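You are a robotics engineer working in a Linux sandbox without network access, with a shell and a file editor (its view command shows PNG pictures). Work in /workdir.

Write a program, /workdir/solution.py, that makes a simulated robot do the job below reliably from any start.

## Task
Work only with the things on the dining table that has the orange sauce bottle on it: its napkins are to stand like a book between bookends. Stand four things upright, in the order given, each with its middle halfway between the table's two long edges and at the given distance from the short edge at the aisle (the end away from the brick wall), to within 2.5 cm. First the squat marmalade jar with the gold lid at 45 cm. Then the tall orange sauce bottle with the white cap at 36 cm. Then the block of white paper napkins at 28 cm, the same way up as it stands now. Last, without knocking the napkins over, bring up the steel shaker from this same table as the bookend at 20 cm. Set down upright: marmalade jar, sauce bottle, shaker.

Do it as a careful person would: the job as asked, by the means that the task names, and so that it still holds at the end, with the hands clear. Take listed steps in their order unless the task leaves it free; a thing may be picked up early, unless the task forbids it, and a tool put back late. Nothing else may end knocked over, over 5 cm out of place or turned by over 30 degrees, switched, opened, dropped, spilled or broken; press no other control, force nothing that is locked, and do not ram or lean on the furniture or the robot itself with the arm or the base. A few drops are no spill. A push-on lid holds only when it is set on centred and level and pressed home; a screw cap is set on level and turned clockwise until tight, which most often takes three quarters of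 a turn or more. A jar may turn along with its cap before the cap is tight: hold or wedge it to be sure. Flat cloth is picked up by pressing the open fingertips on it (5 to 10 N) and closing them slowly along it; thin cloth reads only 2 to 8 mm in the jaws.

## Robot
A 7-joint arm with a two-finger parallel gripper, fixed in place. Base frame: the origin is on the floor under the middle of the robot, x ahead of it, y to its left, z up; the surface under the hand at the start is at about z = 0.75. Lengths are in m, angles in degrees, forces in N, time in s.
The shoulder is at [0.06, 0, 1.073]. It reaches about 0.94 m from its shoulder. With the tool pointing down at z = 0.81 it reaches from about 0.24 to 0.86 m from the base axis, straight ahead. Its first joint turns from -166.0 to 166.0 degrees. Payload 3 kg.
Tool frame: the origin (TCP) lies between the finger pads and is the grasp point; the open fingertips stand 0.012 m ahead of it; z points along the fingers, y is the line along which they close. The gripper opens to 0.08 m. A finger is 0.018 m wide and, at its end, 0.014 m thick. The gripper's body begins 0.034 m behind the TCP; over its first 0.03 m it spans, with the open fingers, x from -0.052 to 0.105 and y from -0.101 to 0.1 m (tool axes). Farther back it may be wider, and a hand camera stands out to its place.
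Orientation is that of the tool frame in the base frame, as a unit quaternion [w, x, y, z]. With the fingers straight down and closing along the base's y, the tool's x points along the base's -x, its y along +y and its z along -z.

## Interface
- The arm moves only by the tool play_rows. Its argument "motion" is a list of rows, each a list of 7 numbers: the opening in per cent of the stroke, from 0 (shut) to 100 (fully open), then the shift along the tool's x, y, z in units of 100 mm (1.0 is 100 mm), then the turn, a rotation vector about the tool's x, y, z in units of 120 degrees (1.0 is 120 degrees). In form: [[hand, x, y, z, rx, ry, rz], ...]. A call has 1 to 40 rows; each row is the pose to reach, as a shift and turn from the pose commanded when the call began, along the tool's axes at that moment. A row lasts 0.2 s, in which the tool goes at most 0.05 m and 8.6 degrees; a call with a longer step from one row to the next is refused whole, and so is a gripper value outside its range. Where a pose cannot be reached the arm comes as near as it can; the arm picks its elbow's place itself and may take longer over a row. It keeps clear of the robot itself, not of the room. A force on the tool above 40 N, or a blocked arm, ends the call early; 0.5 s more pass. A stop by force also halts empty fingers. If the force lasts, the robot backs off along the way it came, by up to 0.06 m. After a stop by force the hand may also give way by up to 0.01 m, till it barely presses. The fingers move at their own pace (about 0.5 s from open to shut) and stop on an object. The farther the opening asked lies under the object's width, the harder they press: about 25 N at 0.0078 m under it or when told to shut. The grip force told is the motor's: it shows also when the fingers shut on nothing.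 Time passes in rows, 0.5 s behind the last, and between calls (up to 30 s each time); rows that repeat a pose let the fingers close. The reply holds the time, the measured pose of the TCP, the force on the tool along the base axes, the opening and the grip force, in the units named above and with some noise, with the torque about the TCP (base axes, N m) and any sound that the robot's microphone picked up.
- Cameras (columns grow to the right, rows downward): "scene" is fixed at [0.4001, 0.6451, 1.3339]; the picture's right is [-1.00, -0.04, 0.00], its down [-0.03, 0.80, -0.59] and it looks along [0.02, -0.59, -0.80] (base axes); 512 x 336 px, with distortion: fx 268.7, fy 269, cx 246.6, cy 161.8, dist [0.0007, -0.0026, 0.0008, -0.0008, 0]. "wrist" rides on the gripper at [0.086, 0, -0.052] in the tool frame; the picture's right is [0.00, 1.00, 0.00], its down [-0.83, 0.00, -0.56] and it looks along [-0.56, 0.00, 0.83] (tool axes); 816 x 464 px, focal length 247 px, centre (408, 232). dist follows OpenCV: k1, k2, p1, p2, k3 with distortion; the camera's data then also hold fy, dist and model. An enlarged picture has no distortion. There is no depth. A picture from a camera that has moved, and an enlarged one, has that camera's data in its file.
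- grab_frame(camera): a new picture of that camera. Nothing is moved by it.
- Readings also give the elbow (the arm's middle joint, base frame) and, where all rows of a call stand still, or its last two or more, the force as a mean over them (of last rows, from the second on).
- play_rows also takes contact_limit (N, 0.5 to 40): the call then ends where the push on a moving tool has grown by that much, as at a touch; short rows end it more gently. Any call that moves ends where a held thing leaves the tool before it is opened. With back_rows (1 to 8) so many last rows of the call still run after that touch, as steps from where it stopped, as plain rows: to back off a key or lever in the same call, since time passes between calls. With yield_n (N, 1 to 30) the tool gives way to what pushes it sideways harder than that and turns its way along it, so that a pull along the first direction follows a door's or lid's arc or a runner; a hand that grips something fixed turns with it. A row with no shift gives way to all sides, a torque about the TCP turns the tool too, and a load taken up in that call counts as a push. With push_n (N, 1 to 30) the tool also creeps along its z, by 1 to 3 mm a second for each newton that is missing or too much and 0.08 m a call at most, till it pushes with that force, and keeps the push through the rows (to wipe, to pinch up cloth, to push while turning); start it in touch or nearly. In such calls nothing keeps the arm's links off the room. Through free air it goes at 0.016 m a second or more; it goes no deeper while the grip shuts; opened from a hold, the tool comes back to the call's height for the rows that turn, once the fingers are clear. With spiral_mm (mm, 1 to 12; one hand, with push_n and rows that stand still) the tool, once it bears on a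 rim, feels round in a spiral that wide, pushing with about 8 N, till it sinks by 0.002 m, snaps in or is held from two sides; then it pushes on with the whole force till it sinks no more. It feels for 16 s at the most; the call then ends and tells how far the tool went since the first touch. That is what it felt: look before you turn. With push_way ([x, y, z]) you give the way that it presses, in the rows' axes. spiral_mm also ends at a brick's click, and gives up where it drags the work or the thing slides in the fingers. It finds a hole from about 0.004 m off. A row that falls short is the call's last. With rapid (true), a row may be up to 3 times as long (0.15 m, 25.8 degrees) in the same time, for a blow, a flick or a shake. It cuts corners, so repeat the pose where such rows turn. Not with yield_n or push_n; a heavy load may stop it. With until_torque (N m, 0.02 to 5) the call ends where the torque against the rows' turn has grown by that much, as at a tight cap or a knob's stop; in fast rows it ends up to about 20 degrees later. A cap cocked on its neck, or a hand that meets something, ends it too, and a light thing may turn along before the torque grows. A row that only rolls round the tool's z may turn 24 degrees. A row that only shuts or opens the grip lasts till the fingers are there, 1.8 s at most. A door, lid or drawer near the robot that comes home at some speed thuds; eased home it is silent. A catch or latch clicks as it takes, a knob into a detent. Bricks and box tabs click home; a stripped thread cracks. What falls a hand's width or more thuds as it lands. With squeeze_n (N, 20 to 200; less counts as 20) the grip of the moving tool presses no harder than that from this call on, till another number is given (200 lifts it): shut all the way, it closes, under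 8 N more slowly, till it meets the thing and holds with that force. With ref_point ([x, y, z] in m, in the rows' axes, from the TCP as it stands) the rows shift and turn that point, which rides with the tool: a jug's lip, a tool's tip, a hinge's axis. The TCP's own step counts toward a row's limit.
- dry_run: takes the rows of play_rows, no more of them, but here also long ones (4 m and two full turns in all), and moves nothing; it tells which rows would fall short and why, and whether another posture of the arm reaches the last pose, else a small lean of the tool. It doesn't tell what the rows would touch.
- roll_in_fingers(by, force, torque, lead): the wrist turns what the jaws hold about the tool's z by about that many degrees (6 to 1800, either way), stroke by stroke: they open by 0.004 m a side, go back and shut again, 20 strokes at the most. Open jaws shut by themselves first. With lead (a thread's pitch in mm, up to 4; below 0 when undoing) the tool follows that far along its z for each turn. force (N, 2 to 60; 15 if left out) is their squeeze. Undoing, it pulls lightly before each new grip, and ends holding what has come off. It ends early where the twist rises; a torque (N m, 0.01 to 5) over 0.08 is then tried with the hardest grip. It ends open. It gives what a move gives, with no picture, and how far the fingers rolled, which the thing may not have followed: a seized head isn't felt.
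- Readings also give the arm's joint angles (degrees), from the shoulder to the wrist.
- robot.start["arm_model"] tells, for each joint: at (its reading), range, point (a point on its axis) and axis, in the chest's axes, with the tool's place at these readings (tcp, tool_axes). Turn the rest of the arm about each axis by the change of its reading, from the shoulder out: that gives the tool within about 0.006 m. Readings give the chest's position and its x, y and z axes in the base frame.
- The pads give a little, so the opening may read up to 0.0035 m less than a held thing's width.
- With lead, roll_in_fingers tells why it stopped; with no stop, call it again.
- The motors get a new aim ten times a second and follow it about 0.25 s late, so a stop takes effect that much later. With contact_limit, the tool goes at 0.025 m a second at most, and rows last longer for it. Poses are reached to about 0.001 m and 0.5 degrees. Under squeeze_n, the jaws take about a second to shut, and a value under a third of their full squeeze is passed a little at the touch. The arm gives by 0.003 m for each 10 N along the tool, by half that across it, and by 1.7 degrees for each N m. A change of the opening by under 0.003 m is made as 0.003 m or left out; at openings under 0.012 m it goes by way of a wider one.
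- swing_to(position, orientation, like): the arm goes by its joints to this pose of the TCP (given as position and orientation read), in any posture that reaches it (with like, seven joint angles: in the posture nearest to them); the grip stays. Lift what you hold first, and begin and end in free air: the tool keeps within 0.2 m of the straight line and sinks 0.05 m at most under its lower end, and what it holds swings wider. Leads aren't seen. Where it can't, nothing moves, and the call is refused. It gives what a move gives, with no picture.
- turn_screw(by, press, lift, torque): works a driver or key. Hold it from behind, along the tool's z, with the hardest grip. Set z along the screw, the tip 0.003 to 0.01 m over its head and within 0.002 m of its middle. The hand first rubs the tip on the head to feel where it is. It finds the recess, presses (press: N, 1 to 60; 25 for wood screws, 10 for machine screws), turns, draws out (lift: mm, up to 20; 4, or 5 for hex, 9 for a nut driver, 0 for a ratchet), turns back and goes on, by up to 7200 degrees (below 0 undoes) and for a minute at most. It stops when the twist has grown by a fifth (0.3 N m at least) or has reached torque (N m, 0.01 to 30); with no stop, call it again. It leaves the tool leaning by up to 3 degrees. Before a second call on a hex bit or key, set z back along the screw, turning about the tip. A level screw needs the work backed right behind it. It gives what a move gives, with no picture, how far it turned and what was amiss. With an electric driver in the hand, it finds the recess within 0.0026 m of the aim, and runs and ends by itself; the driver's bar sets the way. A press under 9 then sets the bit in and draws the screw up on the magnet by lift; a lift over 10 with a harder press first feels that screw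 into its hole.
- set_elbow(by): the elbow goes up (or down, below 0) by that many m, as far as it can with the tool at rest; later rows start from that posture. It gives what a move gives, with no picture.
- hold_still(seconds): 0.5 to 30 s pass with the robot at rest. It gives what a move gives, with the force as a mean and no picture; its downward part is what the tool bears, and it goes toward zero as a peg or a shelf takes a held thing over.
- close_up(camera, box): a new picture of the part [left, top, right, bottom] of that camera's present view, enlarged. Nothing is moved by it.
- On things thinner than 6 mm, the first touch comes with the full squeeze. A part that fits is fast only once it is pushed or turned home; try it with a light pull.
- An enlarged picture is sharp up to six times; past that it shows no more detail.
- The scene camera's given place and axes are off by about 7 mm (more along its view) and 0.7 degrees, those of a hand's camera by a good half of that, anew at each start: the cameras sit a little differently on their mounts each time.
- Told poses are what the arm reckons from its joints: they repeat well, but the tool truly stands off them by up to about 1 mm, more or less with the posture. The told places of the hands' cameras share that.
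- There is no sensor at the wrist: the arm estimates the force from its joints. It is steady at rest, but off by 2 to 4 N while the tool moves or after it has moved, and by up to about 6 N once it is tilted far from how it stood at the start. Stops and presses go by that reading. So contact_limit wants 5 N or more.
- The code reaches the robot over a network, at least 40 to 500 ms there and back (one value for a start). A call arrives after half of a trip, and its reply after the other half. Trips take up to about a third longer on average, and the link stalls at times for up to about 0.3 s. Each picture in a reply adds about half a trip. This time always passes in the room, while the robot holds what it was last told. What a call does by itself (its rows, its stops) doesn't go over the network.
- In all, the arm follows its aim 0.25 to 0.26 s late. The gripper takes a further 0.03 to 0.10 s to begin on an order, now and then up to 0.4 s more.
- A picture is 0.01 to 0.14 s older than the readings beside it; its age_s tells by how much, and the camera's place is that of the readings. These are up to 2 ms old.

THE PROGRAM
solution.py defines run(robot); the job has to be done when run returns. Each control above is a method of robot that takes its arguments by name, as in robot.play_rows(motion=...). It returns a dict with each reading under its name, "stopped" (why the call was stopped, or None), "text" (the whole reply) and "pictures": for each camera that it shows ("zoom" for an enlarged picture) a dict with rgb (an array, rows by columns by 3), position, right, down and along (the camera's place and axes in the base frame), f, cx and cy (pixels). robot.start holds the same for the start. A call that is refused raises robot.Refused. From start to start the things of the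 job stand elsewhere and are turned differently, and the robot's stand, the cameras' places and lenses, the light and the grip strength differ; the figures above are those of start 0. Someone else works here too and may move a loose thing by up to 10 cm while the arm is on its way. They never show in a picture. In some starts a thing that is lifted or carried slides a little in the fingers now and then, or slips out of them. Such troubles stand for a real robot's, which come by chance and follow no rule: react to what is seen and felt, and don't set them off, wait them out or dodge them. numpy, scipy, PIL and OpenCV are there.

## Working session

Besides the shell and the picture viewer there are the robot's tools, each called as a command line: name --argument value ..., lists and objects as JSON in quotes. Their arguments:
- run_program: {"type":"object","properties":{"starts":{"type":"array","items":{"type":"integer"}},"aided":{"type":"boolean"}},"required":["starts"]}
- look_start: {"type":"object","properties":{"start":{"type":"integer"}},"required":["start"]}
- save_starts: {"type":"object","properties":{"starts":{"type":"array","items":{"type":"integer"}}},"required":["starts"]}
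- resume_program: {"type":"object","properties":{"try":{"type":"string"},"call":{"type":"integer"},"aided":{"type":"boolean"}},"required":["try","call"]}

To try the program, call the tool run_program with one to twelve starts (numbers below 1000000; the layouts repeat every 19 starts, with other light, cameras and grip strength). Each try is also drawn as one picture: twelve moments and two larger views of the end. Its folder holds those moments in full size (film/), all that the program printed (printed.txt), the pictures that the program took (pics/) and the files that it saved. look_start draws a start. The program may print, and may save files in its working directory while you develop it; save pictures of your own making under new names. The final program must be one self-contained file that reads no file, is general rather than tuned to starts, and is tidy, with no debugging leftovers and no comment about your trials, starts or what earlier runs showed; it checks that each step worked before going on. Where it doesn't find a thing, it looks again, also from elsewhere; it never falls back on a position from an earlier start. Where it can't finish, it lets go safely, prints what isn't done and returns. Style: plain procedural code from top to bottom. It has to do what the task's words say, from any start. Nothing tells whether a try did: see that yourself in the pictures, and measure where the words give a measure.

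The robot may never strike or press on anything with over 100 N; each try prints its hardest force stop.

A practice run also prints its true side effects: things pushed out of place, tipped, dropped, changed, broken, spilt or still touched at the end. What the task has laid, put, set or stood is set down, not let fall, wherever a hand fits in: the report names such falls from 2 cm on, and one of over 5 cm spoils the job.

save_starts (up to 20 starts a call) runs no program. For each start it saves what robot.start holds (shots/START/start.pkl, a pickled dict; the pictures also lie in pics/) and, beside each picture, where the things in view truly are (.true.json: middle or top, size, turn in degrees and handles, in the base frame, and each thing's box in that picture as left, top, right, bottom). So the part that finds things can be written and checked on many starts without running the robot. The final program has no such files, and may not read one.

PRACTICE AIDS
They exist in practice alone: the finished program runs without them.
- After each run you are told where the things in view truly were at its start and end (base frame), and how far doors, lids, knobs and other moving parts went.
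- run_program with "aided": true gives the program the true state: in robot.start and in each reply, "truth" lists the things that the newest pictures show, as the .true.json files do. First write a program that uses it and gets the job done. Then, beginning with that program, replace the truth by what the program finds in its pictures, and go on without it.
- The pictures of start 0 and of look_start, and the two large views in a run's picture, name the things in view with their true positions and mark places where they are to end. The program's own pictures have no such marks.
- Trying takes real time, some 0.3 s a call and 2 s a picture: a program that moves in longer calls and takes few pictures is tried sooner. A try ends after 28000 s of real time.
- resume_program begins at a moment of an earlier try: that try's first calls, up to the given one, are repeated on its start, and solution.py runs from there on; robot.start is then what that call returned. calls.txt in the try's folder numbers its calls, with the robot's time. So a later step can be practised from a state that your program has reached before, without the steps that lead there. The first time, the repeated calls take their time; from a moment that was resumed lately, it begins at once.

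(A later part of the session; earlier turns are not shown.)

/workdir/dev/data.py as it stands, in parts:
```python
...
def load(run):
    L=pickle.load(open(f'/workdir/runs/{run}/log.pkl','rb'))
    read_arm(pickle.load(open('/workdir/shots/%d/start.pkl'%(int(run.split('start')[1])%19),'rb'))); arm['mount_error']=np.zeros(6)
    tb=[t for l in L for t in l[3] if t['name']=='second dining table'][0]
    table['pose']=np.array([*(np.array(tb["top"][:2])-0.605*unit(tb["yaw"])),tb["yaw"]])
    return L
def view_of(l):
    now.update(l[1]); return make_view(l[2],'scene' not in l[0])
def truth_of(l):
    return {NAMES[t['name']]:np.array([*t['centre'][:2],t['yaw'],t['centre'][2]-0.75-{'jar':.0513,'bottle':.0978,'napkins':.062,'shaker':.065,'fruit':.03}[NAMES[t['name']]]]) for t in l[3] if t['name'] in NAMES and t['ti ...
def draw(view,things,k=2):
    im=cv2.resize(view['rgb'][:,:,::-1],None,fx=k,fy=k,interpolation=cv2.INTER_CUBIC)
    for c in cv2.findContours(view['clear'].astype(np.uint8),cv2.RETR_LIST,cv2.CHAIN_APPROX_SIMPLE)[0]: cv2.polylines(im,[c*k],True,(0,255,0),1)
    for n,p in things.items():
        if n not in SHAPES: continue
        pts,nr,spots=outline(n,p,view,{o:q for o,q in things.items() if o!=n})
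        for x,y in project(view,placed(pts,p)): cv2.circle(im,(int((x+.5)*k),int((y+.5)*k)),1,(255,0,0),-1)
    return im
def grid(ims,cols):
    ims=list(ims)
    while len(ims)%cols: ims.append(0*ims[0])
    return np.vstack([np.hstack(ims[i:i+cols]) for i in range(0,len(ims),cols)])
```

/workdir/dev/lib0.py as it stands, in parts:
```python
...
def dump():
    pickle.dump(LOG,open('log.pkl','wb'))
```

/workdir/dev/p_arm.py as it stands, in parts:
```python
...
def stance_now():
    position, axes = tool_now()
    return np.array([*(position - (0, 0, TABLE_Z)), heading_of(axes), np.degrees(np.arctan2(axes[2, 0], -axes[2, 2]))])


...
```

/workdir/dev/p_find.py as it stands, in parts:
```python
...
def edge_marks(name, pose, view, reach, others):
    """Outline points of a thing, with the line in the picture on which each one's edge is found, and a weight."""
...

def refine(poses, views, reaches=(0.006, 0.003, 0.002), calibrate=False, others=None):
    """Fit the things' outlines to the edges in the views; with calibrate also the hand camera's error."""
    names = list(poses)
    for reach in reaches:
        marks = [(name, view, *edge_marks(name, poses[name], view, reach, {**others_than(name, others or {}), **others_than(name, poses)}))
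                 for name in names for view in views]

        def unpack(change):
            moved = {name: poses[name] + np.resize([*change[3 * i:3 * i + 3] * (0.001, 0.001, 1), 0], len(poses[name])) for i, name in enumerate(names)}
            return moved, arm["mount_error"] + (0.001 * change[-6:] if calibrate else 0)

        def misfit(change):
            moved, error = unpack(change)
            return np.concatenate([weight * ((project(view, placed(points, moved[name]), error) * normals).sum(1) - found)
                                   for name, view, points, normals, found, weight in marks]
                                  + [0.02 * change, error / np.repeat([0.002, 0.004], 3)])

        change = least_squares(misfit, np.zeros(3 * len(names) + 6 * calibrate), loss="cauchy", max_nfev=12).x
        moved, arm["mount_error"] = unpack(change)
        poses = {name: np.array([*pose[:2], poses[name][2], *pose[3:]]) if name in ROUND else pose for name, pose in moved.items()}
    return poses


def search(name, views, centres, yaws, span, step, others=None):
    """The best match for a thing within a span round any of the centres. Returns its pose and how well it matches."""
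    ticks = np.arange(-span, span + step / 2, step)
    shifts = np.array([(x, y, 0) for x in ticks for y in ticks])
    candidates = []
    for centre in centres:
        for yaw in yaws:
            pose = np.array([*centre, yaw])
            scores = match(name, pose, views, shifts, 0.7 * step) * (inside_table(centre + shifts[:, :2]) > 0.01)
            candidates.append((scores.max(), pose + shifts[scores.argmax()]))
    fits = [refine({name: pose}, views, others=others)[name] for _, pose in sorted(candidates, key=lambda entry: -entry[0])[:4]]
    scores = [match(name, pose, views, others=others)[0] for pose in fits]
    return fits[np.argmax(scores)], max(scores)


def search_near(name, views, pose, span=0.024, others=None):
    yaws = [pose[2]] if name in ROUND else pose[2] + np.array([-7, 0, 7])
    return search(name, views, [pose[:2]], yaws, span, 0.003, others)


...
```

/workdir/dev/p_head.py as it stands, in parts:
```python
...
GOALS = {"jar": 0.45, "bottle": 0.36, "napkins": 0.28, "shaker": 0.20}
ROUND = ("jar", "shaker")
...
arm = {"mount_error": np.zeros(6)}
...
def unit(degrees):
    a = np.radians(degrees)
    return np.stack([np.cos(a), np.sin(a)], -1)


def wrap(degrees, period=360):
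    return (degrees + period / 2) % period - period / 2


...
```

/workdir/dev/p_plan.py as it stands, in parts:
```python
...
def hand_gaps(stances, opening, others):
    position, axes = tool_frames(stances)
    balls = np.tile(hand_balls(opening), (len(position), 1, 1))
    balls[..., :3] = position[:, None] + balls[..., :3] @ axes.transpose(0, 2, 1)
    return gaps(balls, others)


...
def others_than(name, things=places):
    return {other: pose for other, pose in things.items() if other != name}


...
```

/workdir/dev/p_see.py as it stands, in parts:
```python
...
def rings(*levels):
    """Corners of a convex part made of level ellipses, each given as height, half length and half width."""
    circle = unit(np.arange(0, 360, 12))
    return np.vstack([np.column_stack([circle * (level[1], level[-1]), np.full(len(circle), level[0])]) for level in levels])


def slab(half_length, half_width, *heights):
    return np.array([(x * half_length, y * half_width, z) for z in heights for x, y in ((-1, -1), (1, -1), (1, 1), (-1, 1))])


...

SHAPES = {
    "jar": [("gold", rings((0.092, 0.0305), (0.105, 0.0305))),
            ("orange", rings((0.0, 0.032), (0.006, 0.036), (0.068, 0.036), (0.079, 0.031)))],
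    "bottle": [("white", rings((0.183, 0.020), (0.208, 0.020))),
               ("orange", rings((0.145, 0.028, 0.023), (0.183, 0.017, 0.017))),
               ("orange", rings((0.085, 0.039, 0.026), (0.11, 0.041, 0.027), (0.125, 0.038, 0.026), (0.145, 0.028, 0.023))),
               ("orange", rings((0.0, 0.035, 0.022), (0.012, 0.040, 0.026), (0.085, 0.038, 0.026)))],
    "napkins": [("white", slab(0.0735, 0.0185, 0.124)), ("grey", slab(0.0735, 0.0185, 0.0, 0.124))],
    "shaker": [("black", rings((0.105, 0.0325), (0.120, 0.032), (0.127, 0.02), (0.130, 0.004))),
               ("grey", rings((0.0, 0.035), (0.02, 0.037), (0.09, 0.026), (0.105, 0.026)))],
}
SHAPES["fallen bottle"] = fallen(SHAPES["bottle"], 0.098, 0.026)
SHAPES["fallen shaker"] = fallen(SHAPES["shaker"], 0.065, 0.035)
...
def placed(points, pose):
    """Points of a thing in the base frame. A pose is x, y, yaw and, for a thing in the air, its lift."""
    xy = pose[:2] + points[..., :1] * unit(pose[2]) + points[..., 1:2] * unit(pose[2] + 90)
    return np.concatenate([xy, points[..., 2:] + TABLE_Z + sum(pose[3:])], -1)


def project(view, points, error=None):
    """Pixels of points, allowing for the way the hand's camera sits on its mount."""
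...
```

View /tmp/v.png

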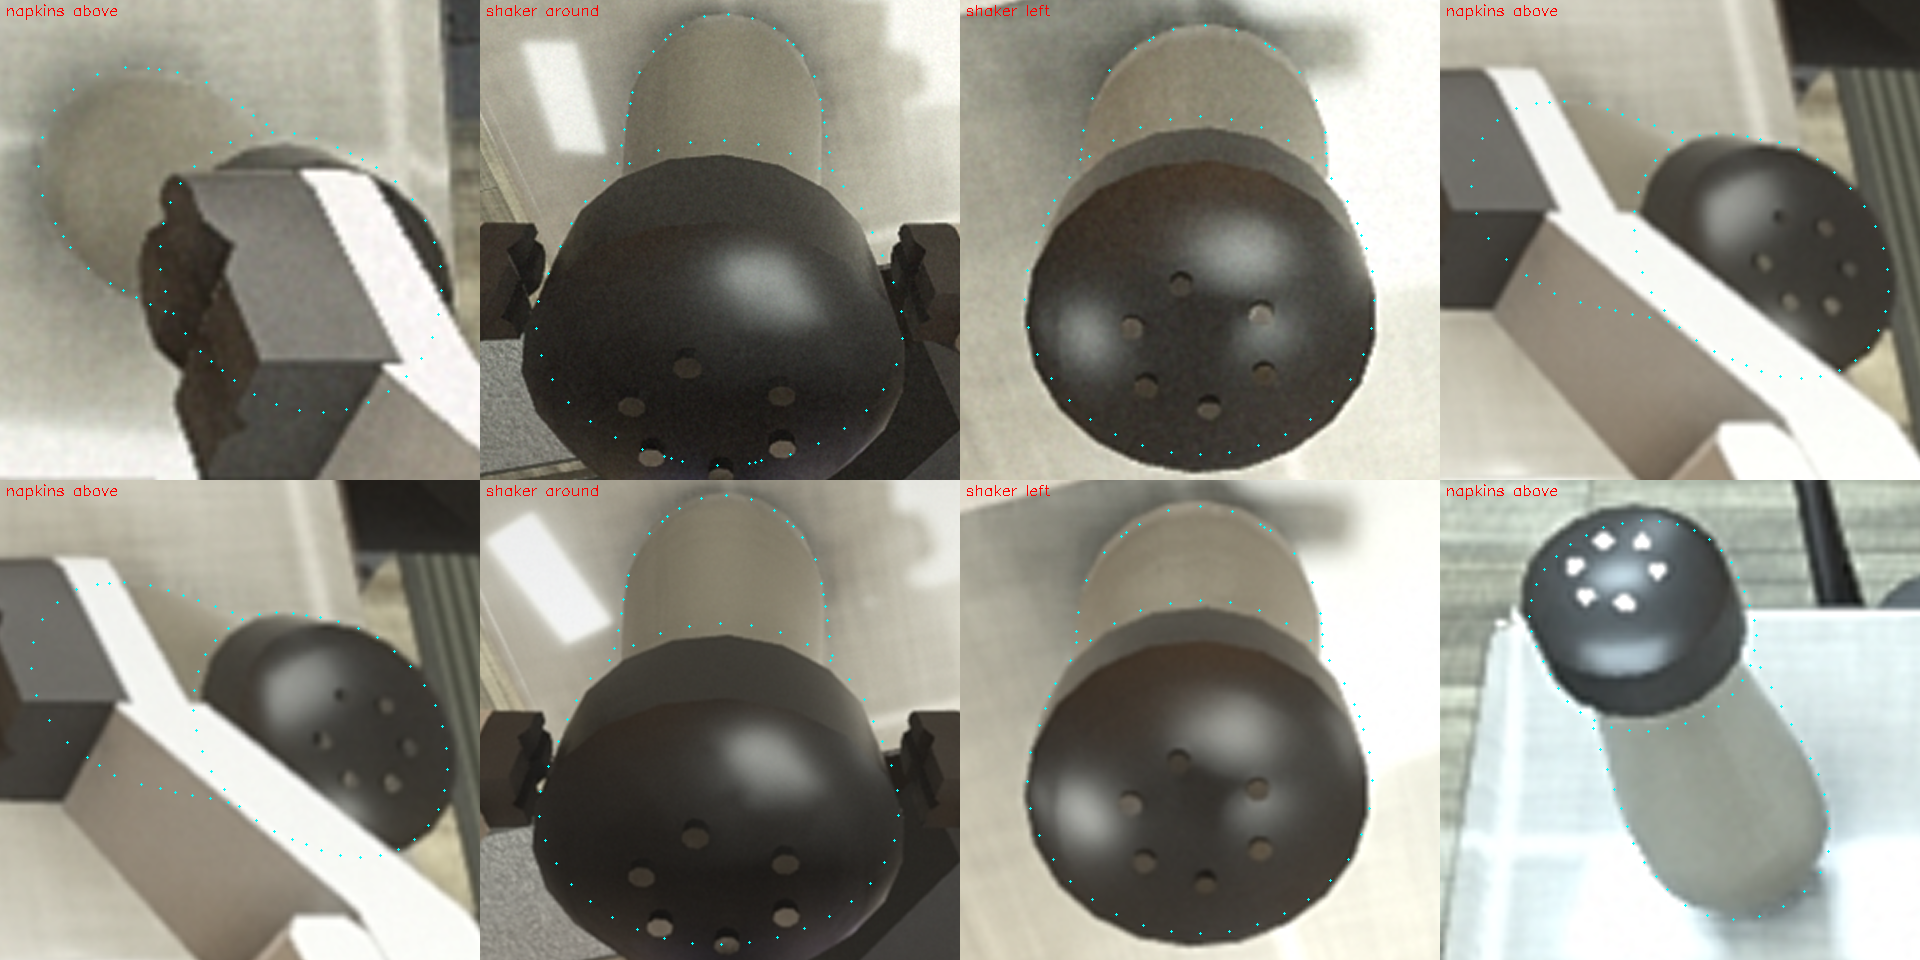

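```bash
cd /workdir; cat > /tmp/fitshape.py <<'EOF'
exec(open('/workdir/dev/data.py').read())
ERR=pickle.load(open('/tmp/err.pkl','rb'))
PROF={
 "jar": [("gold", [(0.092, 0.0305), (0.105, 0.0305)]), ("orange", [(0.0, 0.032), (0.006, 0.036), (0.068, 0.036), (0.079, 0.031)])],
 "bottle": [("white", [(0.183, 0.020), (0.208, 0.020)]),
            ("orange", [(0.145, 0.031, 0.023), (0.183, 0.017, 0.017)]),
            ("orange", [(0.085, 0.039, 0.026), (0.11, 0.041, 0.027), (0.125, 0.040, 0.026), (0.145, 0.031, 0.023)]),
            ("orange", [(0.0, 0.035, 0.022), (0.012, 0.040, 0.026), (0.085, 0.038, 0.026)])],
 "shaker": [("black", [(0.109, 0.032), (0.124, 0.032), (0.133, 0.021), (0.137, 0.004)]),
            ("grey", [(0.0, 0.033), (0.02, 0.037), (0.09, 0.026), (0.109, 0.026)])]}
if os.path.exists('/tmp/prof.pkl'): PROF=pickle.load(open('/tmp/prof.pkl','rb'))
def setshapes():
    for n in PROF: SHAPES[n]=[(c,rings(*lv)) for c,lv in PROF[n]]
setshapes()
runs=['005_start1','006_start0','006_start2','006_start5','006_start6','006_start10','006_start16']
data={}
for run in runs:
    L=load(run); arm['mount_error']=ERR[run]; data[run]=[]
    for l in L[3:]:
        if 'scene' not in l[0] and any(k in l[0] for k in ('survey','above','hover','around','left','end')):
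            v=view_of(l); data[run].append(({k:v[k] for k in ('position','right','down','along','f','cx','cy','on_hand','tones','clear')},{n:p[:3] for n,p in truth_of(l).items() if abs(p[3])<0.004}))
            data[run][-1][0]['tones']=v['tones'].astype(np.float16); data[run][-1][0]['clear']=v['clear'].astype(np.uint8)
def full(v): return dict(v,tones=v['tones'].astype(np.float32),clear=v['clear'].astype(np.float32))
def flat(n): return np.array([x for c,lv in PROF[n] for r in lv for x in r])
def unflat(n,x):
    it=iter(x); return [(c,[tuple(next(it) for _ in r) for r in lv]) for c,lv in PROF[n]]
for reach in (0.005,0.004,0.003,0.002):
    allm=[]
    for run in runs:
        arm['mount_error']=ERR[run]
        for v,T in data[run]:
            fv=full(v)
            for n in GOALS:
                if n not in T: continue
                pts,nr,f,w=edge_marks(n,T[n],fv,reach,others_than(n,T))
                if len(pts)==0: continue
                J=None
                if n in PROF:
                    # each point lies between two corners of one part: use nearest corner pair by linear weights
                    C=np.vstack([c for _,c in SHAPES[n]]); x0=flat(n)
                    D=[]
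                    for i in range(len(x0)):
                        x=x0.copy(); x[i]+=1e-3; D.append((np.vstack([rings(*lv) for c,lv in unflat(n,x)])-C)/1e-3)
                    D=np.array(D)
                    A=[];B=[]; off=0
                    for (_,corners) in SHAPES[n]:
                        o=cv2.convexHull(project(v,placed(corners,T[n])).astype(np.float32),returnPoints=False)[:,0]+off
                        A+=list(o); B+=list(np.roll(o,-1)); off+=len(corners)
                    A=np.array(A);B=np.array(B); e=C[B]-C[A]
                    t=np.clip(((pts[:,None]-C[A])*e).sum(2)/((e*e).sum(1)+1e-12),0,1); d=np.linalg.norm(pts[:,None]-C[A]-t[...,None]*e,axis=2); k=d.argmin(1); t=t[np.arange(len(k)),k]
                    J=D[:,A[k]]*(1-t)[None,:,None]+D[:,B[k]]*t[None,:,None]
                allm.append((run,n,v,T[n],pts,nr,f,w,J))
    # linearise
    names=list(PROF); offs=np.cumsum([0]+[len(flat(n)) for n in names]); N=offs[-1]+6*len(runs)
    R=[];JJ=[];who=[]
    for run,n,v,pose,pts,nr,f,w,J in allm:
        g=lambda p,e: w*((project(v,placed(p,pose),e)*nr).sum(1)-f)
        r0=g(pts,ERR[run]); M=np.zeros((len(r0),N))
        if J is not None:
            for i in range(len(J)): M[:,offs[names.index(n)]+i]=(g(pts+1e-4*J[i],ERR[run])-r0)/0.1
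        for i in range(6): M[:,offs[-1]+6*runs.index(run)+i]=(g(pts,ERR[run]+1e-4*np.eye(6)[i])-r0)/0.1
        R.append(r0);JJ.append(M); who+= [n]*len(r0)
    R=np.concatenate(R);JJ=np.vstack(JJ); x=np.zeros(N); who=np.array(who)
    for it in range(15):
        W=1/(1+(R+JJ@x)**2); x=-np.linalg.solve(JJ.T@(JJ*W[:,None])+3*np.eye(N),JJ.T@(W*R))
    for i,n in enumerate(names): PROF[n]=unflat(n,flat(n)+1e-3*x[offs[i]:offs[i+1]])
    for i,run in enumerate(runs): ERR[run]=ERR[run]+1e-3*x[offs[-1]+6*i:][:6]
    setshapes()
    print(reach,{n:(np.median(abs(R[who==n])).round(2),np.median(abs((R+JJ@x)[who==n])).round(2)) for n in GOALS})
for n in PROF: print(n,[(c,[tuple(round(float(x),4) for x in r) for r in lv]) for c,lv in PROF[n]])
for r in runs: print(r,(ERR[r]*1000).round(1))
pickle.dump(PROF,open('/tmp/prof.pkl','wb')); pickle.dump(ERR,open('/tmp/err.pkl','wb'))
EOF
rm -f /tmp/prof.pkl; time python /tmp/fitshape.py
```

```text
0.005 {'jar': (np.float64(1.32), np.float64(0.99)), 'bottle': (np.float64(1.51), np.float64(0.88)), 'napkins': (np.float64(0.75), np.float64(0.68)), 'shaker': (np.float64(1.37), np.float64(0.74))}
0.004 {'jar': (np.float64(0.78), np.float64(0.88)), 'bottle': (np.float64(0.77), np.float64(0.78)), 'napkins': (np.float64(0.72), np.float64(0.71)), 'shaker': (np.float64(0.76), np.float64(0.72))}
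0.003 {'jar': (np.float64(0.9), np.float64(0.85)), 'bottle': (np.float64(0.89), np.float64(0.77)), 'napkins': (np.float64(0.63), np.float64(0.64)), 'shaker': (np.float64(0.64), np.float64(0.65))}
0.002 {'jar': (np.float64(0.78), np.float64(0.77)), 'bottle': (np.float64(0.77), np.float64(0.75)), 'napkins': (np.float64(0.72), np.float64(0.72)), 'shaker': (np.float64(0.72), np.float64(0.66))}
jar [('gold', [(0.093, 0.0301), (0.1065, 0.0289)]), ('orange', [(0.0015, 0.0314), (0.0101, 0.0366), (0.0707, 0.0345), (0.08, 0.0309)])]
bottle [('white', [(0.1815, 0.0203), (0.2049, 0.0194)]), ('orange', [(0.1453, 0.0334, 0.0217), (0.1822, 0.0132, 0.0185)]), ('orange', [(0.085, 0.04, 0.0273), (0.1095, 0.0418, 0.0269), (0.1297, 0.0403, 0.0261), (0.1441, 0.0349, 0.0229)]), ('orange', [(0.0022, 0.0402, 0.0253), (0.0128, 0.0423, 0.027), (0.085, 0.0375, 0.0264)])]
shaker [('black', [(0.1075, 0.031), (0.126, 0.0302), (0.1318, 0.0217), (0.1363, 0.0039)]), ('grey', [(0.0012, 0.0345), (0.0263, 0.0358), (0.0898, 0.0239), (0.1084, 0.021)])]
005_start1 [-0.4 -3.6  1.7 -6.2 -4.5 -1. ]
006_start0 [-2.1  0.7 -3.1 -1.2  2.   2.2]
006_start2 [ 1.7  0.6  5.4 -2.5 -0.8 -3. ]
006_start5 [ 1.6  5.1  0.3 -0.8 -3.2 10.2]
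006_start6 [-0.4 -1.4  4.9  1.5 -3.4 -4. ]
006_start10 [-0.3  1.7  4.7 -5.4 -1.7  1.4]
006_start16 [ 0.2 -0.4  1.1 -8.2 -0.7  2.9]
real	0m20.119s
user	0m20.411s
sys	0m0.632s
```

```bash
cd /workdir; python - <<'EOF'
import re
s=open('dev/p_see.py').read()
a=s.index('SHAPES = {'); b=s.index('SHAPES["fallen bottle"]')
s=s[:a]+'''SHAPES = {
    "jar": [("gold", rings((0.093, 0.0301), (0.106, 0.029))),
            ("orange", rings((0.001, 0.0315), (0.01, 0.0365), (0.071, 0.0345), (0.08, 0.031)))],
    "bottle": [("white", rings((0.1815, 0.0203), (0.205, 0.0195))),
               ("orange", rings((0.145, 0.034, 0.022), (0.182, 0.015, 0.017))),
               ("orange", rings((0.085, 0.04, 0.027), (0.11, 0.042, 0.027), (0.13, 0.04, 0.026), (0.145, 0.034, 0.022))),
               ("orange", rings((0.002, 0.04, 0.025), (0.013, 0.042, 0.027), (0.085, 0.0375, 0.0265)))],
    "napkins": [("white", slab(0.0735, 0.0185, 0.124)), ("grey", slab(0.0735, 0.0185, 0.0, 0.124))],
    "shaker": [("black", rings((0.1075, 0.031), (0.126, 0.0302), (0.132, 0.0215), (0.136, 0.004))),
               ("grey", rings((0.001, 0.0345), (0.026, 0.036), (0.09, 0.024), (0.108, 0.022)))],
}
'''+s[b:]
open('dev/p_see.py','w').write(s)
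EOF
python - <<'EOF'
import pickle
L=pickle.load(open('/workdir/runs/006_start0/log.pkl','rb'))
for t in L[4][3]:
    print({k:v for k,v in t.items() if k!='box'})
print([l[0] for l in L])
EOF
cat > /tmp/t5.py <<'EOF'
exec(open('/workdir/dev/data.py').read())
ERR=pickle.load(open('/tmp/err.pkl','rb'))
for run in sys.argv[1:]:
    L=load(run); print(run,(ERR[run]*1000).round(1))
    for l in L[6:]:
        w=l[0].split()
        if len(w)<2 or w[1] not in('above','hover','around','left'): continue
        n=w[0]; T=truth_of(l)
        if n not in T: continue
        T={k:p[:3] for k,p in T.items()}
        out=[]
        for e in (np.zeros(6),ERR[run]):
            arm['mount_error']=e; v=view_of(l)
            p,s=search_near(n,[v],T[n]+(0.004,-0.003,0),others=others_than(n,T))
            hd=stance_now()[3]; d=1000*(p-T[n])[:2]
            out.append('%5.1f %5.1f %5.1f  %.2f'%(d@unit(hd),d@unit(hd+90),0 if n in ROUND else wrap(p[2]-T[n][2],180),s))
        print('  %-16s'%l[0],' | '.join(out))
EOF
time python /tmp/t5.py 006_start0 006_start5 006_start16 006_start10
```

```text
{'name': 'orange marmalade jar', 'centre': [0.744, 0.317, 0.801], 'size': [0.072, 0.072, 0.103], 'yaw': 17.0, 'tilt': 0, 'foot_top_z': [0.75, 0.853]}
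{'name': 'second dining table', 'top': [0.806, 0.636, 0.75], 'size': [1.12, 0.6], 'yaw': 45.0}
{'name': 'burger sauce bottle', 'centre': [0.506, 0.315, 0.848], 'size': [0.082, 0.052, 0.195], 'yaw': 135.0, 'tilt': 0, 'foot_top_z': [0.75, 0.945]}
{'name': 'paper napkins', 'centre': [0.472, 0.479, 0.812], 'size': [0.147, 0.037, 0.124], 'yaw': 135.0, 'tilt': 0, 'foot_top_z': [0.75, 0.874]}
{'name': 'oregano shaker', 'centre': [0.283, 0.452, 0.815], 'size': [0.074, 0.074, 0.13], 'yaw': 45.0, 'tilt': 0, 'foot_top_z': [0.75, 0.88]}
{'name': 'burger sauce bottle flip lid', 'centre': [0.507, 0.316, 0.95], 'handles': [[0.522, 0.331, 0.947]], 'moves': 'turns', 'axis': [0.71, -0.71, 0.0], 'pivot': [0.492, 0.301, 0.947], 'now': -0.0, 'shut_open': [0.0, 150.0]}
{'name': 'lid', 'centre': [0.744, 0.317, 0.849], 'size': [0.061, 0.061, 0.014], 'yaw': 17.0, 'tilt': 0, 'foot_top_z': [0.842, 0.856]}
['start scene', 'start wrist', 'raised', 'survey', 'survey', 'survey', 'jar above', 'jar hover', 'jar around', 'jar lifted', 'jar carried', 'jar carried', 'jar carried', 'jar left', 'jar risen', 'bottle above', 'bottle hover', 'bottle around', 'bottle lifted', 'bottle carried', 'bottle carried', 'bottle carried', 'bottle left', 'bottle risen', 'napkins above', 'napkins hover', 'napkins around', 'napkins lifted', 'napkins carried', 'napkins carried', 'napkins left', 'napkins risen', 'shaker above', 'shaker hover', 'shaker around', 'shaker lifted', 'shaker carried', 'shaker carried', 'shaker carried', 'shaker carried', 'shaker left', 'shaker risen', 'end', 'end scene']
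006_start0 [-2.1  0.7 -3.1 -1.2  2.   2.2]
  jar above          0.8   1.2   0.0  0.89 |   0.1  -0.0   0.0  0.89
  jar hover          0.4   1.7   0.0  0.91 |  -0.2   0.1   0.0  0.94
  jar around         2.8   3.2   0.0  0.56 | -13.9  -4.9   0.0  0.36
  jar left           0.7   1.6   0.0  0.90 |  -0.6   0.2   0.0  0.93
  bottle above      -0.6   2.1   1.2  0.92 |  -0.4   0.3   0.8  0.91
  bottle hover      -1.1   2.2  -1.1  0.88 |  -0.4   0.2  -0.4  0.88
  bottle around     -1.4   1.9  -0.1  0.85 |  -0.2   0.2  -1.5  0.89
  bottle left       -0.3   2.2  -0.1  0.91 |   0.6   0.3   0.9  0.91
  napkins above     -1.9   0.5   0.4  0.90 |  -0.3  -1.1   0.5  0.90
  napkins hover     -1.7   1.0  -0.4  0.94 |   0.3  -1.0  -0.3  0.94
  napkins around    -2.7   1.4  -0.1  0.94 |  -1.2  -0.5   0.1  0.95
  napkins left       0.5   1.2  -0.2  0.96 |   0.4  -0.6   0.2  0.96
  shaker above      -2.0   2.2   0.0  0.91 |  -1.4   0.7   0.0  0.91
  shaker hover      -0.9   2.6   0.0  0.91 |  -0.1   0.5   0.0  0.91
  shaker around     -0.1   2.3   0.0  0.89 |   0.6   0.2   0.0  0.93
  shaker left       -0.4   1.0   0.0  0.94 |   0.2  -0.5   0.0  0.94
006_start5 [ 1.6  5.1  0.3 -0.8 -3.2 10.2]
  jar above         -7.3  -1.3   0.0  0.94 |  -0.3  -1.4   0.0  0.93
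  jar hover         -5.2  -1.0   0.0  0.95 |   0.0  -0.1   0.0  0.95
  jar around       -17.1  -2.9   0.0  0.76 | -11.2  -2.0   0.0  0.72
  jar left          -5.1  -0.3   0.0  0.95 |   0.3   0.8   0.0  0.95
  jar above         -6.3  -1.6   0.0  0.94 |  -0.8  -0.7   0.0  0.94
  jar hover         -5.0  -0.7   0.0  0.96 |   0.2   0.1   0.0  0.96
  jar around       -14.3  -3.1   0.0  0.76 |  -0.5   0.4   0.0  0.68
  jar left          -4.7  -1.7   0.0  0.95 |   0.6  -0.8   0.0  0.96
  bottle above      -5.8  -1.3   0.4  0.92 |  -0.4   0.1   1.2  0.92
  bottle hover      -6.2  -0.8  -0.6  0.90 |  -0.1   0.4  -0.6  0.91
  bottle around     -5.6  -1.1   0.9  0.89 |   0.0  -0.1   0.3  0.93
  bottle left       -6.8  -0.9  -0.7  0.92 |  -0.5   0.3  -0.4  0.93
  napkins above     -4.3  -0.4  -0.1  0.89 |   0.5  -0.3   0.4  0.89
  napkins hover     -4.8  -1.5  -0.6  0.93 |   0.1  -0.2  -0.1  0.95
  napkins around    -7.8  -2.2  -0.8  0.90 |  -0.7  -0.3  -0.2  0.95
  napkins left      -4.2  -1.8  -1.1  0.95 |   0.0  -0.4  -0.7  0.96
  shaker above      -6.0  -0.8   0.0  0.92 |  -0.6   0.1   0.0  0.93
  shaker hover      -5.2  -0.7   0.0  0.93 |   0.3   0.0   0.0  0.93
  shaker around     -5.0  -0.4   0.0  0.92 |   0.6  -0.2   0.0  0.94
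  shaker left       -5.3  -1.8   0.0  0.95 |   0.1  -0.7   0.0  0.95
006_start16 [ 0.2 -0.4  1.1 -8.2 -0.7  2.9]
  bottle above      -1.7  -0.4   1.2  0.93 |   0.1  -0.2   0.2  0.93
  bottle hover      -0.7  -0.6   2.2  0.92 |   0.5  -0.5   1.1  0.92
  bottle around     -0.1  -0.5   2.2  0.87 |   0.2  -0.5  -1.4  0.87
  bottle left       -1.1  -0.1   1.5  0.89 |  -0.0  -0.0  -0.4  0.89
  jar above         -2.8  -0.0   0.0  0.92 |  -0.0   0.5   0.0  0.92
  jar hover         -1.2   0.3   0.0  0.93 |   0.1   0.5   0.0  0.93
  jar around        -3.6  -0.6   0.0  0.57 |  -2.8  -0.7   0.0  0.60
  jar left          -0.6   0.3   0.0  0.94 |   0.5   0.4   0.0  0.94
  bottle above      -1.7  -0.1  -1.1  0.93 |   0.1   0.1   1.3  0.93
  bottle hover      -1.5  -0.2   1.0  0.89 |  -0.3  -0.1   0.1  0.89
  bottle around     -0.3  -0.2   1.3  0.85 |   0.3  -0.3  -1.8  0.85
  bottle left       -1.3   0.1   1.3  0.92 |  -0.3   0.2   0.3  0.92
  napkins above     -3.8  -0.1  -0.1  0.90 |   0.0  -0.2   0.0  0.89
  napkins hover     -1.0  -0.4  -0.5  0.95 |  -0.5  -0.2  -0.3  0.95
  napkins around    -3.4   0.1   0.3  0.95 |   0.7  -0.1  -0.3  0.96
  napkins left      -0.4  -0.4   0.1  0.95 |  -0.3  -0.4  -0.3  0.96
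  shaker above      -2.9  -0.1   0.0  0.91 |  -0.4  -0.0   0.0  0.91
  shaker hover      -0.3  -0.3   0.0  0.94 |   0.3  -0.2   0.0  0.94
  shaker around      0.7  -0.4   0.0  0.92 |   1.1  -0.2   0.0  0.94
  shaker left       -0.4   0.2   0.0  0.95 |   0.5   0.2   0.0  0.96
006_start10 [-0.3  1.7  4.7 -5.4 -1.7  1.4]
  jar above         -6.2   0.2   0.0  0.57 |   2.0  -0.8   0.0  0.62
  jar hover         -2.3   1.1   0.0  0.95 |   0.8   0.7   0.0  0.95
  jar around        -0.3   0.7   0.0  0.74 |  -0.1   0.7   0.0  0.90
  jar left          -2.8   0.6   0.0  0.94 |   0.4   0.0   0.0  0.95
  bottle above      -4.2   0.2  -2.7  0.91 |  -0.1  -0.3   2.5  0.91
  bottle hover      -3.7   0.2   3.0  0.87 |  -0.4  -0.4  -1.1  0.88
  bottle around     -3.3   0.2   2.9  0.90 |  -0.3  -0.7  -1.1  0.95
  bottle left       -3.0   0.0   3.0  0.90 |   0.3  -0.5   0.4  0.91
  napkins above     -0.7   1.0  -0.2  0.86 |   0.8   0.2  -0.2  0.88
  napkins hover      0.4   0.4   0.5  0.82 |   0.3   0.2   0.3  0.93
  napkins around    -8.7   1.9   0.1  0.73 |  -0.0   0.0   0.1  0.95
  napkins left      -0.1   0.2  -0.0  0.84 |  -0.2  -0.1  -0.1  0.94
  napkins above     -1.3   0.2  -0.8  0.85 |   0.4  -0.4  -0.6  0.87
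  napkins hover     -0.2  -0.1  -0.0  0.83 |  -0.2  -0.1  -0.1  0.94
  napkins around    -9.4   1.8  -0.3  0.73 |  -1.1  -0.2  -0.1  0.96
  napkins left       0.0   0.9   0.4  0.85 |  -0.1  -0.2  -0.3  0.96
  shaker above      -2.4   0.5   0.0  0.91 |   1.5  -0.3   0.0  0.91
  shaker hover      -0.9   0.4   0.0  0.93 |   1.0   0.0   0.0  0.93
  shaker around      0.4   0.6   0.0  0.91 |   1.0   0.4   0.0  0.91
  shaker left       -1.0   1.4   0.0  0.94 |   1.0   0.8   0.0  0.93
real	0m15.187s
user	0m15.171s
sys	0m0.164s
```

```bash
cd /workdir; python - <<'EOF'
s=open('dev/p_find.py').read()
a=s.index('def refine('); b=s.index('def search(')
s=s[:a]+'''PRIOR = 3.0
def refine(poses, views, reaches=(0.006, 0.003, 0.002), calibrate=False, others=None):
    """Fit the things' outlines to the edges in the views; with calibrate also the hand camera's error."""
    names = list(poses)
    size = len(poses[names[0]])
    count = size * len(names) + 6 * calibrate
    spread = np.array([0.002, 0.002, 0.0035, 0.004, 0.004, 0.004]) / PRIOR
    for reach in reaches:
        slopes, misses = [], []
        for i, name in enumerate(names):
            for view in views:
                points, normals, found, weight = edge_marks(name, poses[name], view, reach, others_than(name, {**(others or {}), **poses}))

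                def miss(pose=poses[name], error=arm["mount_error"]):
                    return weight * ((project(view, placed(points, pose), error) * normals).sum(1) - found)

                misses.append(miss())
                slopes.append(np.zeros((len(points), count)))
                for k in range(size):
                    slopes[-1][:, size * i + k] = miss(pose=poses[name] + NUDGE[k, :size]) - misses[-1]
                for k in range(6 * calibrate):
                    slopes[-1][:, k - 6] = miss(error=arm["mount_error"] + 0.001 * np.eye(6)[k]) - misses[-1]
        slopes, misses = np.vstack(slopes), np.concatenate(misses)
        stiffness, pull, change = np.full(count, 0.01), np.zeros(count), np.zeros(count)
        if calibrate:
            stiffness[-6:], pull[-6:] = (0.001 / spread) ** 2, 0.001 * arm["mount_error"] / spread ** 2
        for softness in (16, 8, 4, 2, 1, 1, 1, 1):
            trusted = slopes / (1 + (misses + slopes @ change) ** 2 / softness)[:, None]
            change = -np.linalg.solve(trusted.T @ slopes + np.diag(stiffness), trusted.T @ misses + pull)
        if calibrate:
            arm["mount_error"] = arm["mount_error"] + 0.001 * change[-6:]
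        poses = {name: poses[name] + change[size * i:size * (i + 1)] * np.diag(NUDGE)[:size] * ((1, 1, name not in ROUND, 1)[:size])
                 for i, name in enumerate(names)}
    return poses


'''+s[b:]
s="\nNUDGE = np.diag([0.001, 0.001, 1, 0.001])\n"+s
open('dev/p_find.py','w').write(s)
EOF
cat > /tmp/t6.py <<'EOF'
exec(open('/workdir/dev/data.py').read())
ERR=pickle.load(open('/tmp/err.pkl','rb'))
for run in sys.argv[1:]:
    L=load(run); print(run,(ERR[run]*1000).round(1))
    T={}
    for l in L[:8]: T.update({k:p[:3] for k,p in truth_of(l).items() if k in GOALS})
    V=[view_of(l) for l in L[3:8]]
    H=[(l[0].split()[0],view_of(l),{k:p[:3] for k,p in truth_of(l).items()},stance_now()[3]) for l in L if 'hover' in l[0]]
    for PRIOR,k in ((1e3,3),(1,3),(3,3),(10,3),(1,5),(3,5),(10,5)):
        arm['mount_error']=np.zeros(6)
        P=refine(T,V[:k]); P=refine(P,V[:k],(0.005,0.003,0.003,0.002),calibrate=True)
        out=[]
        for n,v,TT,hd in H:
            d=1000*(refine({n:TT[n]},[v],others=TT)[n]-TT[n])[:2]; out.append('%5.1f %4.1f'%(d@unit(hd),d@unit(hd+90)))
        print('   %6.0f %d'%(PRIOR,k),'%-42s'%(arm['mount_error']*1000).round(1),'max %.1f |'%max(np.linalg.norm(P[n][:2]-T[n][:2])*1000 for n in P),' |'.join(out[:5]))
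EOF
time python /tmp/t6.py 005_start1 006_start0 006_start5 006_start16 006_start10 006_start2 006_start6
```

```text
005_start1 [-0.4 -3.6  1.7 -6.2 -4.5 -1. ]
     1000 3 [-0. -0.  0.  0. -0.  0.]                  max 2.9 |   2.5  1.0 |  3.1  1.0 |  2.8  1.7 |  1.9  0.3 |  2.8  1.7
        1 3 [-0.8 -2.7  4.2 -4.5 -2.4 -0.7]            max 2.9 |  -0.1  0.1 |  0.2 -0.2 |  1.0  0.5 |  1.4 -1.2 |  0.9  0.4
        3 3 [-1.  -1.6  3.3 -1.8 -1.5  0.2]            max 2.7 |   1.0 -0.0 |  1.1 -0.0 |  2.0  0.5 |  1.5 -1.3 |  1.6  0.3
       10 3 [-0.8 -0.7  1.2  0.6 -1.3  0.3]            max 2.1 |   2.0  0.2 |  1.9  0.1 |  2.3  0.8 |  1.1 -0.8 |  2.2  0.5
        1 5 [ 1.2 -3.9  1.7 -6.2 -6.3  0.7]            max 1.3 |  -0.0  1.3 |  0.1  1.4 | -0.1  1.9 | -0.9  0.4 | -0.4  1.8
        3 5 [ 0.4 -2.4  1.7 -3.1 -4.6 -1.1]            max 1.3 |   0.8  0.9 |  0.8  0.8 |  1.1  1.4 |  0.1 -0.2 |  0.8  1.2
       10 5 [-0.4 -0.9  1.4  0.5 -2.  -0.4]            max 1.9 |   1.7  0.5 |  1.7  0.4 |  2.1  1.0 |  0.9 -0.6 |  2.0  0.7
006_start0 [-2.1  0.7 -3.1 -1.2  2.   2.2]
     1000 3 [-0.  0. -0. -0. -0.  0.]                  max 2.8 |   0.3  1.7 | -1.1  2.1 | -1.7  1.0 | -1.1  2.7
        1 3 [-1.8  0.4 -0.8 -3.7  1.1  2.7]            max 2.2 |   0.9  0.1 | -0.1  0.6 | -0.2 -0.6 | -0.0  1.0
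        3 3 [-1.4  0.8 -0.7 -3.  -0.1  1. ]            max 2.4 |   1.2  0.2 |  0.1  0.8 | -0.1 -0.4 |  0.1  1.1
       10 3 [-0.9  1.  -0.7 -2.  -1.1  0.4]            max 2.3 |   1.2  0.5 |  0.3  1.1 | -0.0 -0.1 |  0.1  1.4
        1 5 [-1.9  0.2 -3.4 -2.7  1.7  3.2]            max 1.3 |  -0.6  0.3 | -0.7  0.3 |  0.0 -0.8 | -0.3  0.6
        3 5 [-1.5  0.4 -3.4 -2.3  0.6  2.4]            max 1.3 |  -0.5  0.5 | -0.6  0.6 |  0.2 -0.6 | -0.2  0.9
       10 5 [-0.9  0.7 -2.6 -1.5 -0.9  0.7]            max 1.2 |  -0.0  0.8 | -0.3  1.0 |  0.3 -0.1 | -0.1  1.3
006_start5 [ 1.6  5.1  0.3 -0.8 -3.2 10.2]
     1000 3 [ 0.  0. -0. -0.  0. -0.]                  max 7.5 |  -3.5 -0.1 | -2.7 -0.0 | -6.2 -0.7 | -4.5 -1.4 | -5.6 -0.7
        1 3 [-0.1  4.9  0.9 -1.4 -1.1  0.2]            max 3.2 |   0.0 -1.3 |  0.1 -1.1 | -0.1 -1.0 | -0.5 -1.7 |  0.1 -1.1
        3 3 [-0.2  4.   0.  -2.7 -0.9  0.1]            max 3.3 |  -0.8 -1.4 | -0.7 -1.2 | -1.0 -1.1 | -0.9 -1.7 | -0.6 -1.2
       10 3 [-0.3  2.5 -1.3 -4.  -0.7  0.1]            max 3.9 |  -2.1 -1.4 | -2.2 -1.1 | -2.5 -1.1 | -0.9 -1.8 | -1.7 -1.3
        1 5 [ 1.7  5.4  0.7 -0.3 -3.5  7.3]            max 1.0 |   0.4 -0.0 |  0.5  0.2 |  0.3  0.5 | -0.1 -0.3 |  0.4  0.1
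        3 5 [ 0.8  5.   0.4 -1.2 -1.9  3.4]            max 2.0 |   0.0 -0.6 |  0.1 -0.4 | -0.1 -0.2 | -0.3 -0.9 |  0.2 -0.4
       10 5 [ 0.   3.2 -0.6 -3.8 -0.5  0.5]            max 3.1 |  -1.4 -1.1 | -1.3 -0.9 | -1.7 -0.8 | -0.9 -1.5 | -1.1 -0.9
006_start16 [ 0.2 -0.4  1.1 -8.2 -0.7  2.9]
     1000 3 [-0.  0. -0. -0. -0.  0.]                  max 4.0 |  -0.9 -0.6 | -1.3  0.3 | -1.5 -0.2 | -1.1 -0.4 | -0.3 -0.3
        1 3 [-0.2  0.3  3.6 -7.7  0.3  2.4]            max 1.3 |   1.1 -0.7 |  1.5  0.2 |  0.5 -0.2 | -0.3 -0.4 |  0.3 -0.1
        3 3 [-0.4  0.9  2.9 -6.   0.3  0.7]            max 1.3 |   1.4 -1.0 |  1.8 -0.0 |  1.0 -0.5 |  0.4 -0.6 |  0.8 -0.4
       10 3 [-0.1  1.1  0.1 -2.5 -0.2  0.1]            max 2.1 |   0.9 -0.8 |  0.6  0.1 |  0.3 -0.4 |  0.3 -0.6 |  1.4 -0.5
        1 5 [ 0.4 -0.9  1.3 -9.3 -0.6  3.7]            max 1.2 |  -0.1 -0.3 | -0.3  0.7 | -0.6  0.1 | -0.8 -0.0 | -0.1  0.1
        3 5 [-0.1  0.1  1.5 -7.1  0.   1. ]            max 1.2 |   0.6 -0.8 |  0.6  0.3 |  0.1 -0.3 | -0.2 -0.4 |  0.5 -0.3
       10 5 [-0.2  1.   0.8 -3.3 -0.2 -0. ]            max 1.5 |   1.0 -0.8 |  0.9  0.1 |  0.5 -0.4 |  0.0 -0.6 |  1.2 -0.4
006_start10 [-0.3  1.7  4.7 -5.4 -1.7  1.4]
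     1000 3 [-0.  0. -0. -0. -0.  0.]                  max 6.3 |  -2.5  1.0 | -3.7  0.2 |  0.4  0.4 | -0.1 -0.0 | -1.4  0.2
        1 3 [-0.2  2.4  7.2 -4.2 -1.3  1.6]            max 2.0 |   1.5  0.8 |  0.5 -0.3 | -0.1  0.4 | -0.6  0.0 |  1.3  0.4
        3 3 [-0.4  1.9  5.3 -4.4 -1.   0.6]            max 1.5 |   0.8  0.6 | -0.2 -0.5 |  0.2  0.2 | -0.3 -0.2 |  0.9  0.0
       10 3 [-0.5  1.2  0.7 -2.5 -0.7  0.2]            max 3.7 |  -0.7  0.4 | -1.9 -0.5 |  1.5 -0.0 |  0.9 -0.4 |  0.2 -0.3
        1 5 [-0.7  1.6  4.5 -4.3 -0.8 -0.9]            max 1.4 |   0.5  0.4 | -0.6 -0.7 |  0.2 -0.1 | -0.3 -0.4 |  0.8 -0.2
        3 5 [-0.6  1.6  4.2 -4.2 -0.9 -0.3]            max 1.5 |   0.5  0.4 | -0.7 -0.6 |  0.2 -0.0 | -0.3 -0.4 |  0.7 -0.2
       10 5 [-0.5  1.5  2.6 -3.1 -0.5  0.4]            max 2.4 |   0.0  0.5 | -1.3 -0.5 |  0.8  0.1 |  0.2 -0.3 |  0.7 -0.1
006_start2 [ 1.7  0.6  5.4 -2.5 -0.8 -3. ]
     1000 3 [ 0.  0.  0. -0.  0. -0.]                  max 3.8 |  -1.0 -1.6 | -2.2 -0.5 |  2.0 -1.6 | -0.7 -1.5
        1 3 [ 1.   1.   8.  -2.7  0.4 -2.9]            max 2.4 |   1.2 -0.3 |  0.5 -0.4 | -0.3 -0.8 |  0.5  0.2
        3 3 [ 1.1  0.6  6.  -2.6  0.7 -1. ]            max 1.0 |   0.7 -0.7 |  0.0 -0.2 | -0.0 -0.7 |  0.3  0.1
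       10 3 [ 0.8  0.2  1.5 -0.8  1.3 -0.3]            max 2.1 |  -0.5 -0.9 | -1.2  0.0 |  1.8 -1.1 | -0.1 -0.4
        1 5 [ 1.6  0.7  6.7 -2.9 -0.5 -1.5]            max 1.6 |   0.9 -0.3 |  0.2  0.1 | -0.0 -0.4 |  0.3  0.5
        3 5 [ 1.4  0.7  6.2 -2.5  0.1 -1.1]            max 1.2 |   0.8 -0.5 |  0.2 -0.1 |  0.1 -0.6 |  0.4  0.3
       10 5 [ 0.9  0.5  2.8 -1.2  0.8 -0.6]            max 1.7 |  -0.1 -1.0 | -0.6 -0.2 |  1.2 -1.1 |  0.4 -0.3
006_start6 [-0.4 -1.4  4.9  1.5 -3.4 -4. ]
     1000 3 [-0. -0.  0.  0. -0.  0.]                  max 2.2 |   1.0  1.1 |  0.4  0.4 |  0.5  0.7 |  0.5  0.7 |  3.8  0.9
        1 3 [-0.  -1.4  5.9 -0.2 -3.5  1.7]            max 2.8 |   0.8  0.0 | -0.0 -0.1 |  0.3  0.1 |  0.7  0.3 | -0.4  0.1
        3 3 [-0.5 -1.3  5.   0.4 -2.8  0.3]            max 2.1 |   0.7 -0.3 | -0.1 -0.4 |  0.2 -0.2 |  0.7 -0.0 | -0.1 -0.2
       10 3 [-0.8 -1.2  2.1  1.7 -1.8  0.3]            max 2.1 |   0.2 -0.2 | -0.5 -0.5 | -0.4 -0.3 | -0.1 -0.1 |  1.4 -0.2
        1 5 [-0.2 -1.   4.8  1.1 -4.2 -3.8]            max 1.6 |   0.9 -0.2 |  0.2 -0.4 |  0.6 -0.2 |  0.9  0.1 |  0.2 -0.1
        3 5 [-0.6 -1.1  4.6  1.1 -3.1 -2.6]            max 1.5 |   0.9 -0.5 |  0.1 -0.6 |  0.5 -0.4 |  0.8 -0.2 |  0.2 -0.4
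       10 5 [-0.9 -0.9  3.2  1.6 -1.8 -0.4]            max 1.1 |   0.7 -0.4 |  0.1 -0.6 |  0.1 -0.4 |  0.6 -0.2 |  1.0 -0.4
real	0m17.406s
user	0m17.031s
sys	0m0.524s
```

```bash
cd /workdir; cat > /tmp/t7.py <<'EOF'
exec(open('/workdir/dev/data.py').read())
ERR=pickle.load(open('/tmp/err.pkl','rb'))
ims=[]
for run,tags in (('006_start0',('jar around','jar lifted')),('006_start5',('jar around','jar lifted')),('006_start16',('jar around','bottle lifted','napkins lifted','shaker lifted'))):
    L=load(run); arm['mount_error']=ERR[run]
    for tag in tags:
        l=[l for l in L if l[0]==tag][0]
        T={n:(p if abs(p[3])>0.004 else p[:3]) for n,p in truth_of(l).items()}
        ims.append(draw(view_of(l),T,1)[:, 190:-190])
cv2.imwrite('/tmp/v.png',grid(ims,4))
EOF
python /tmp/t7.py
```

```text
(no output)
```

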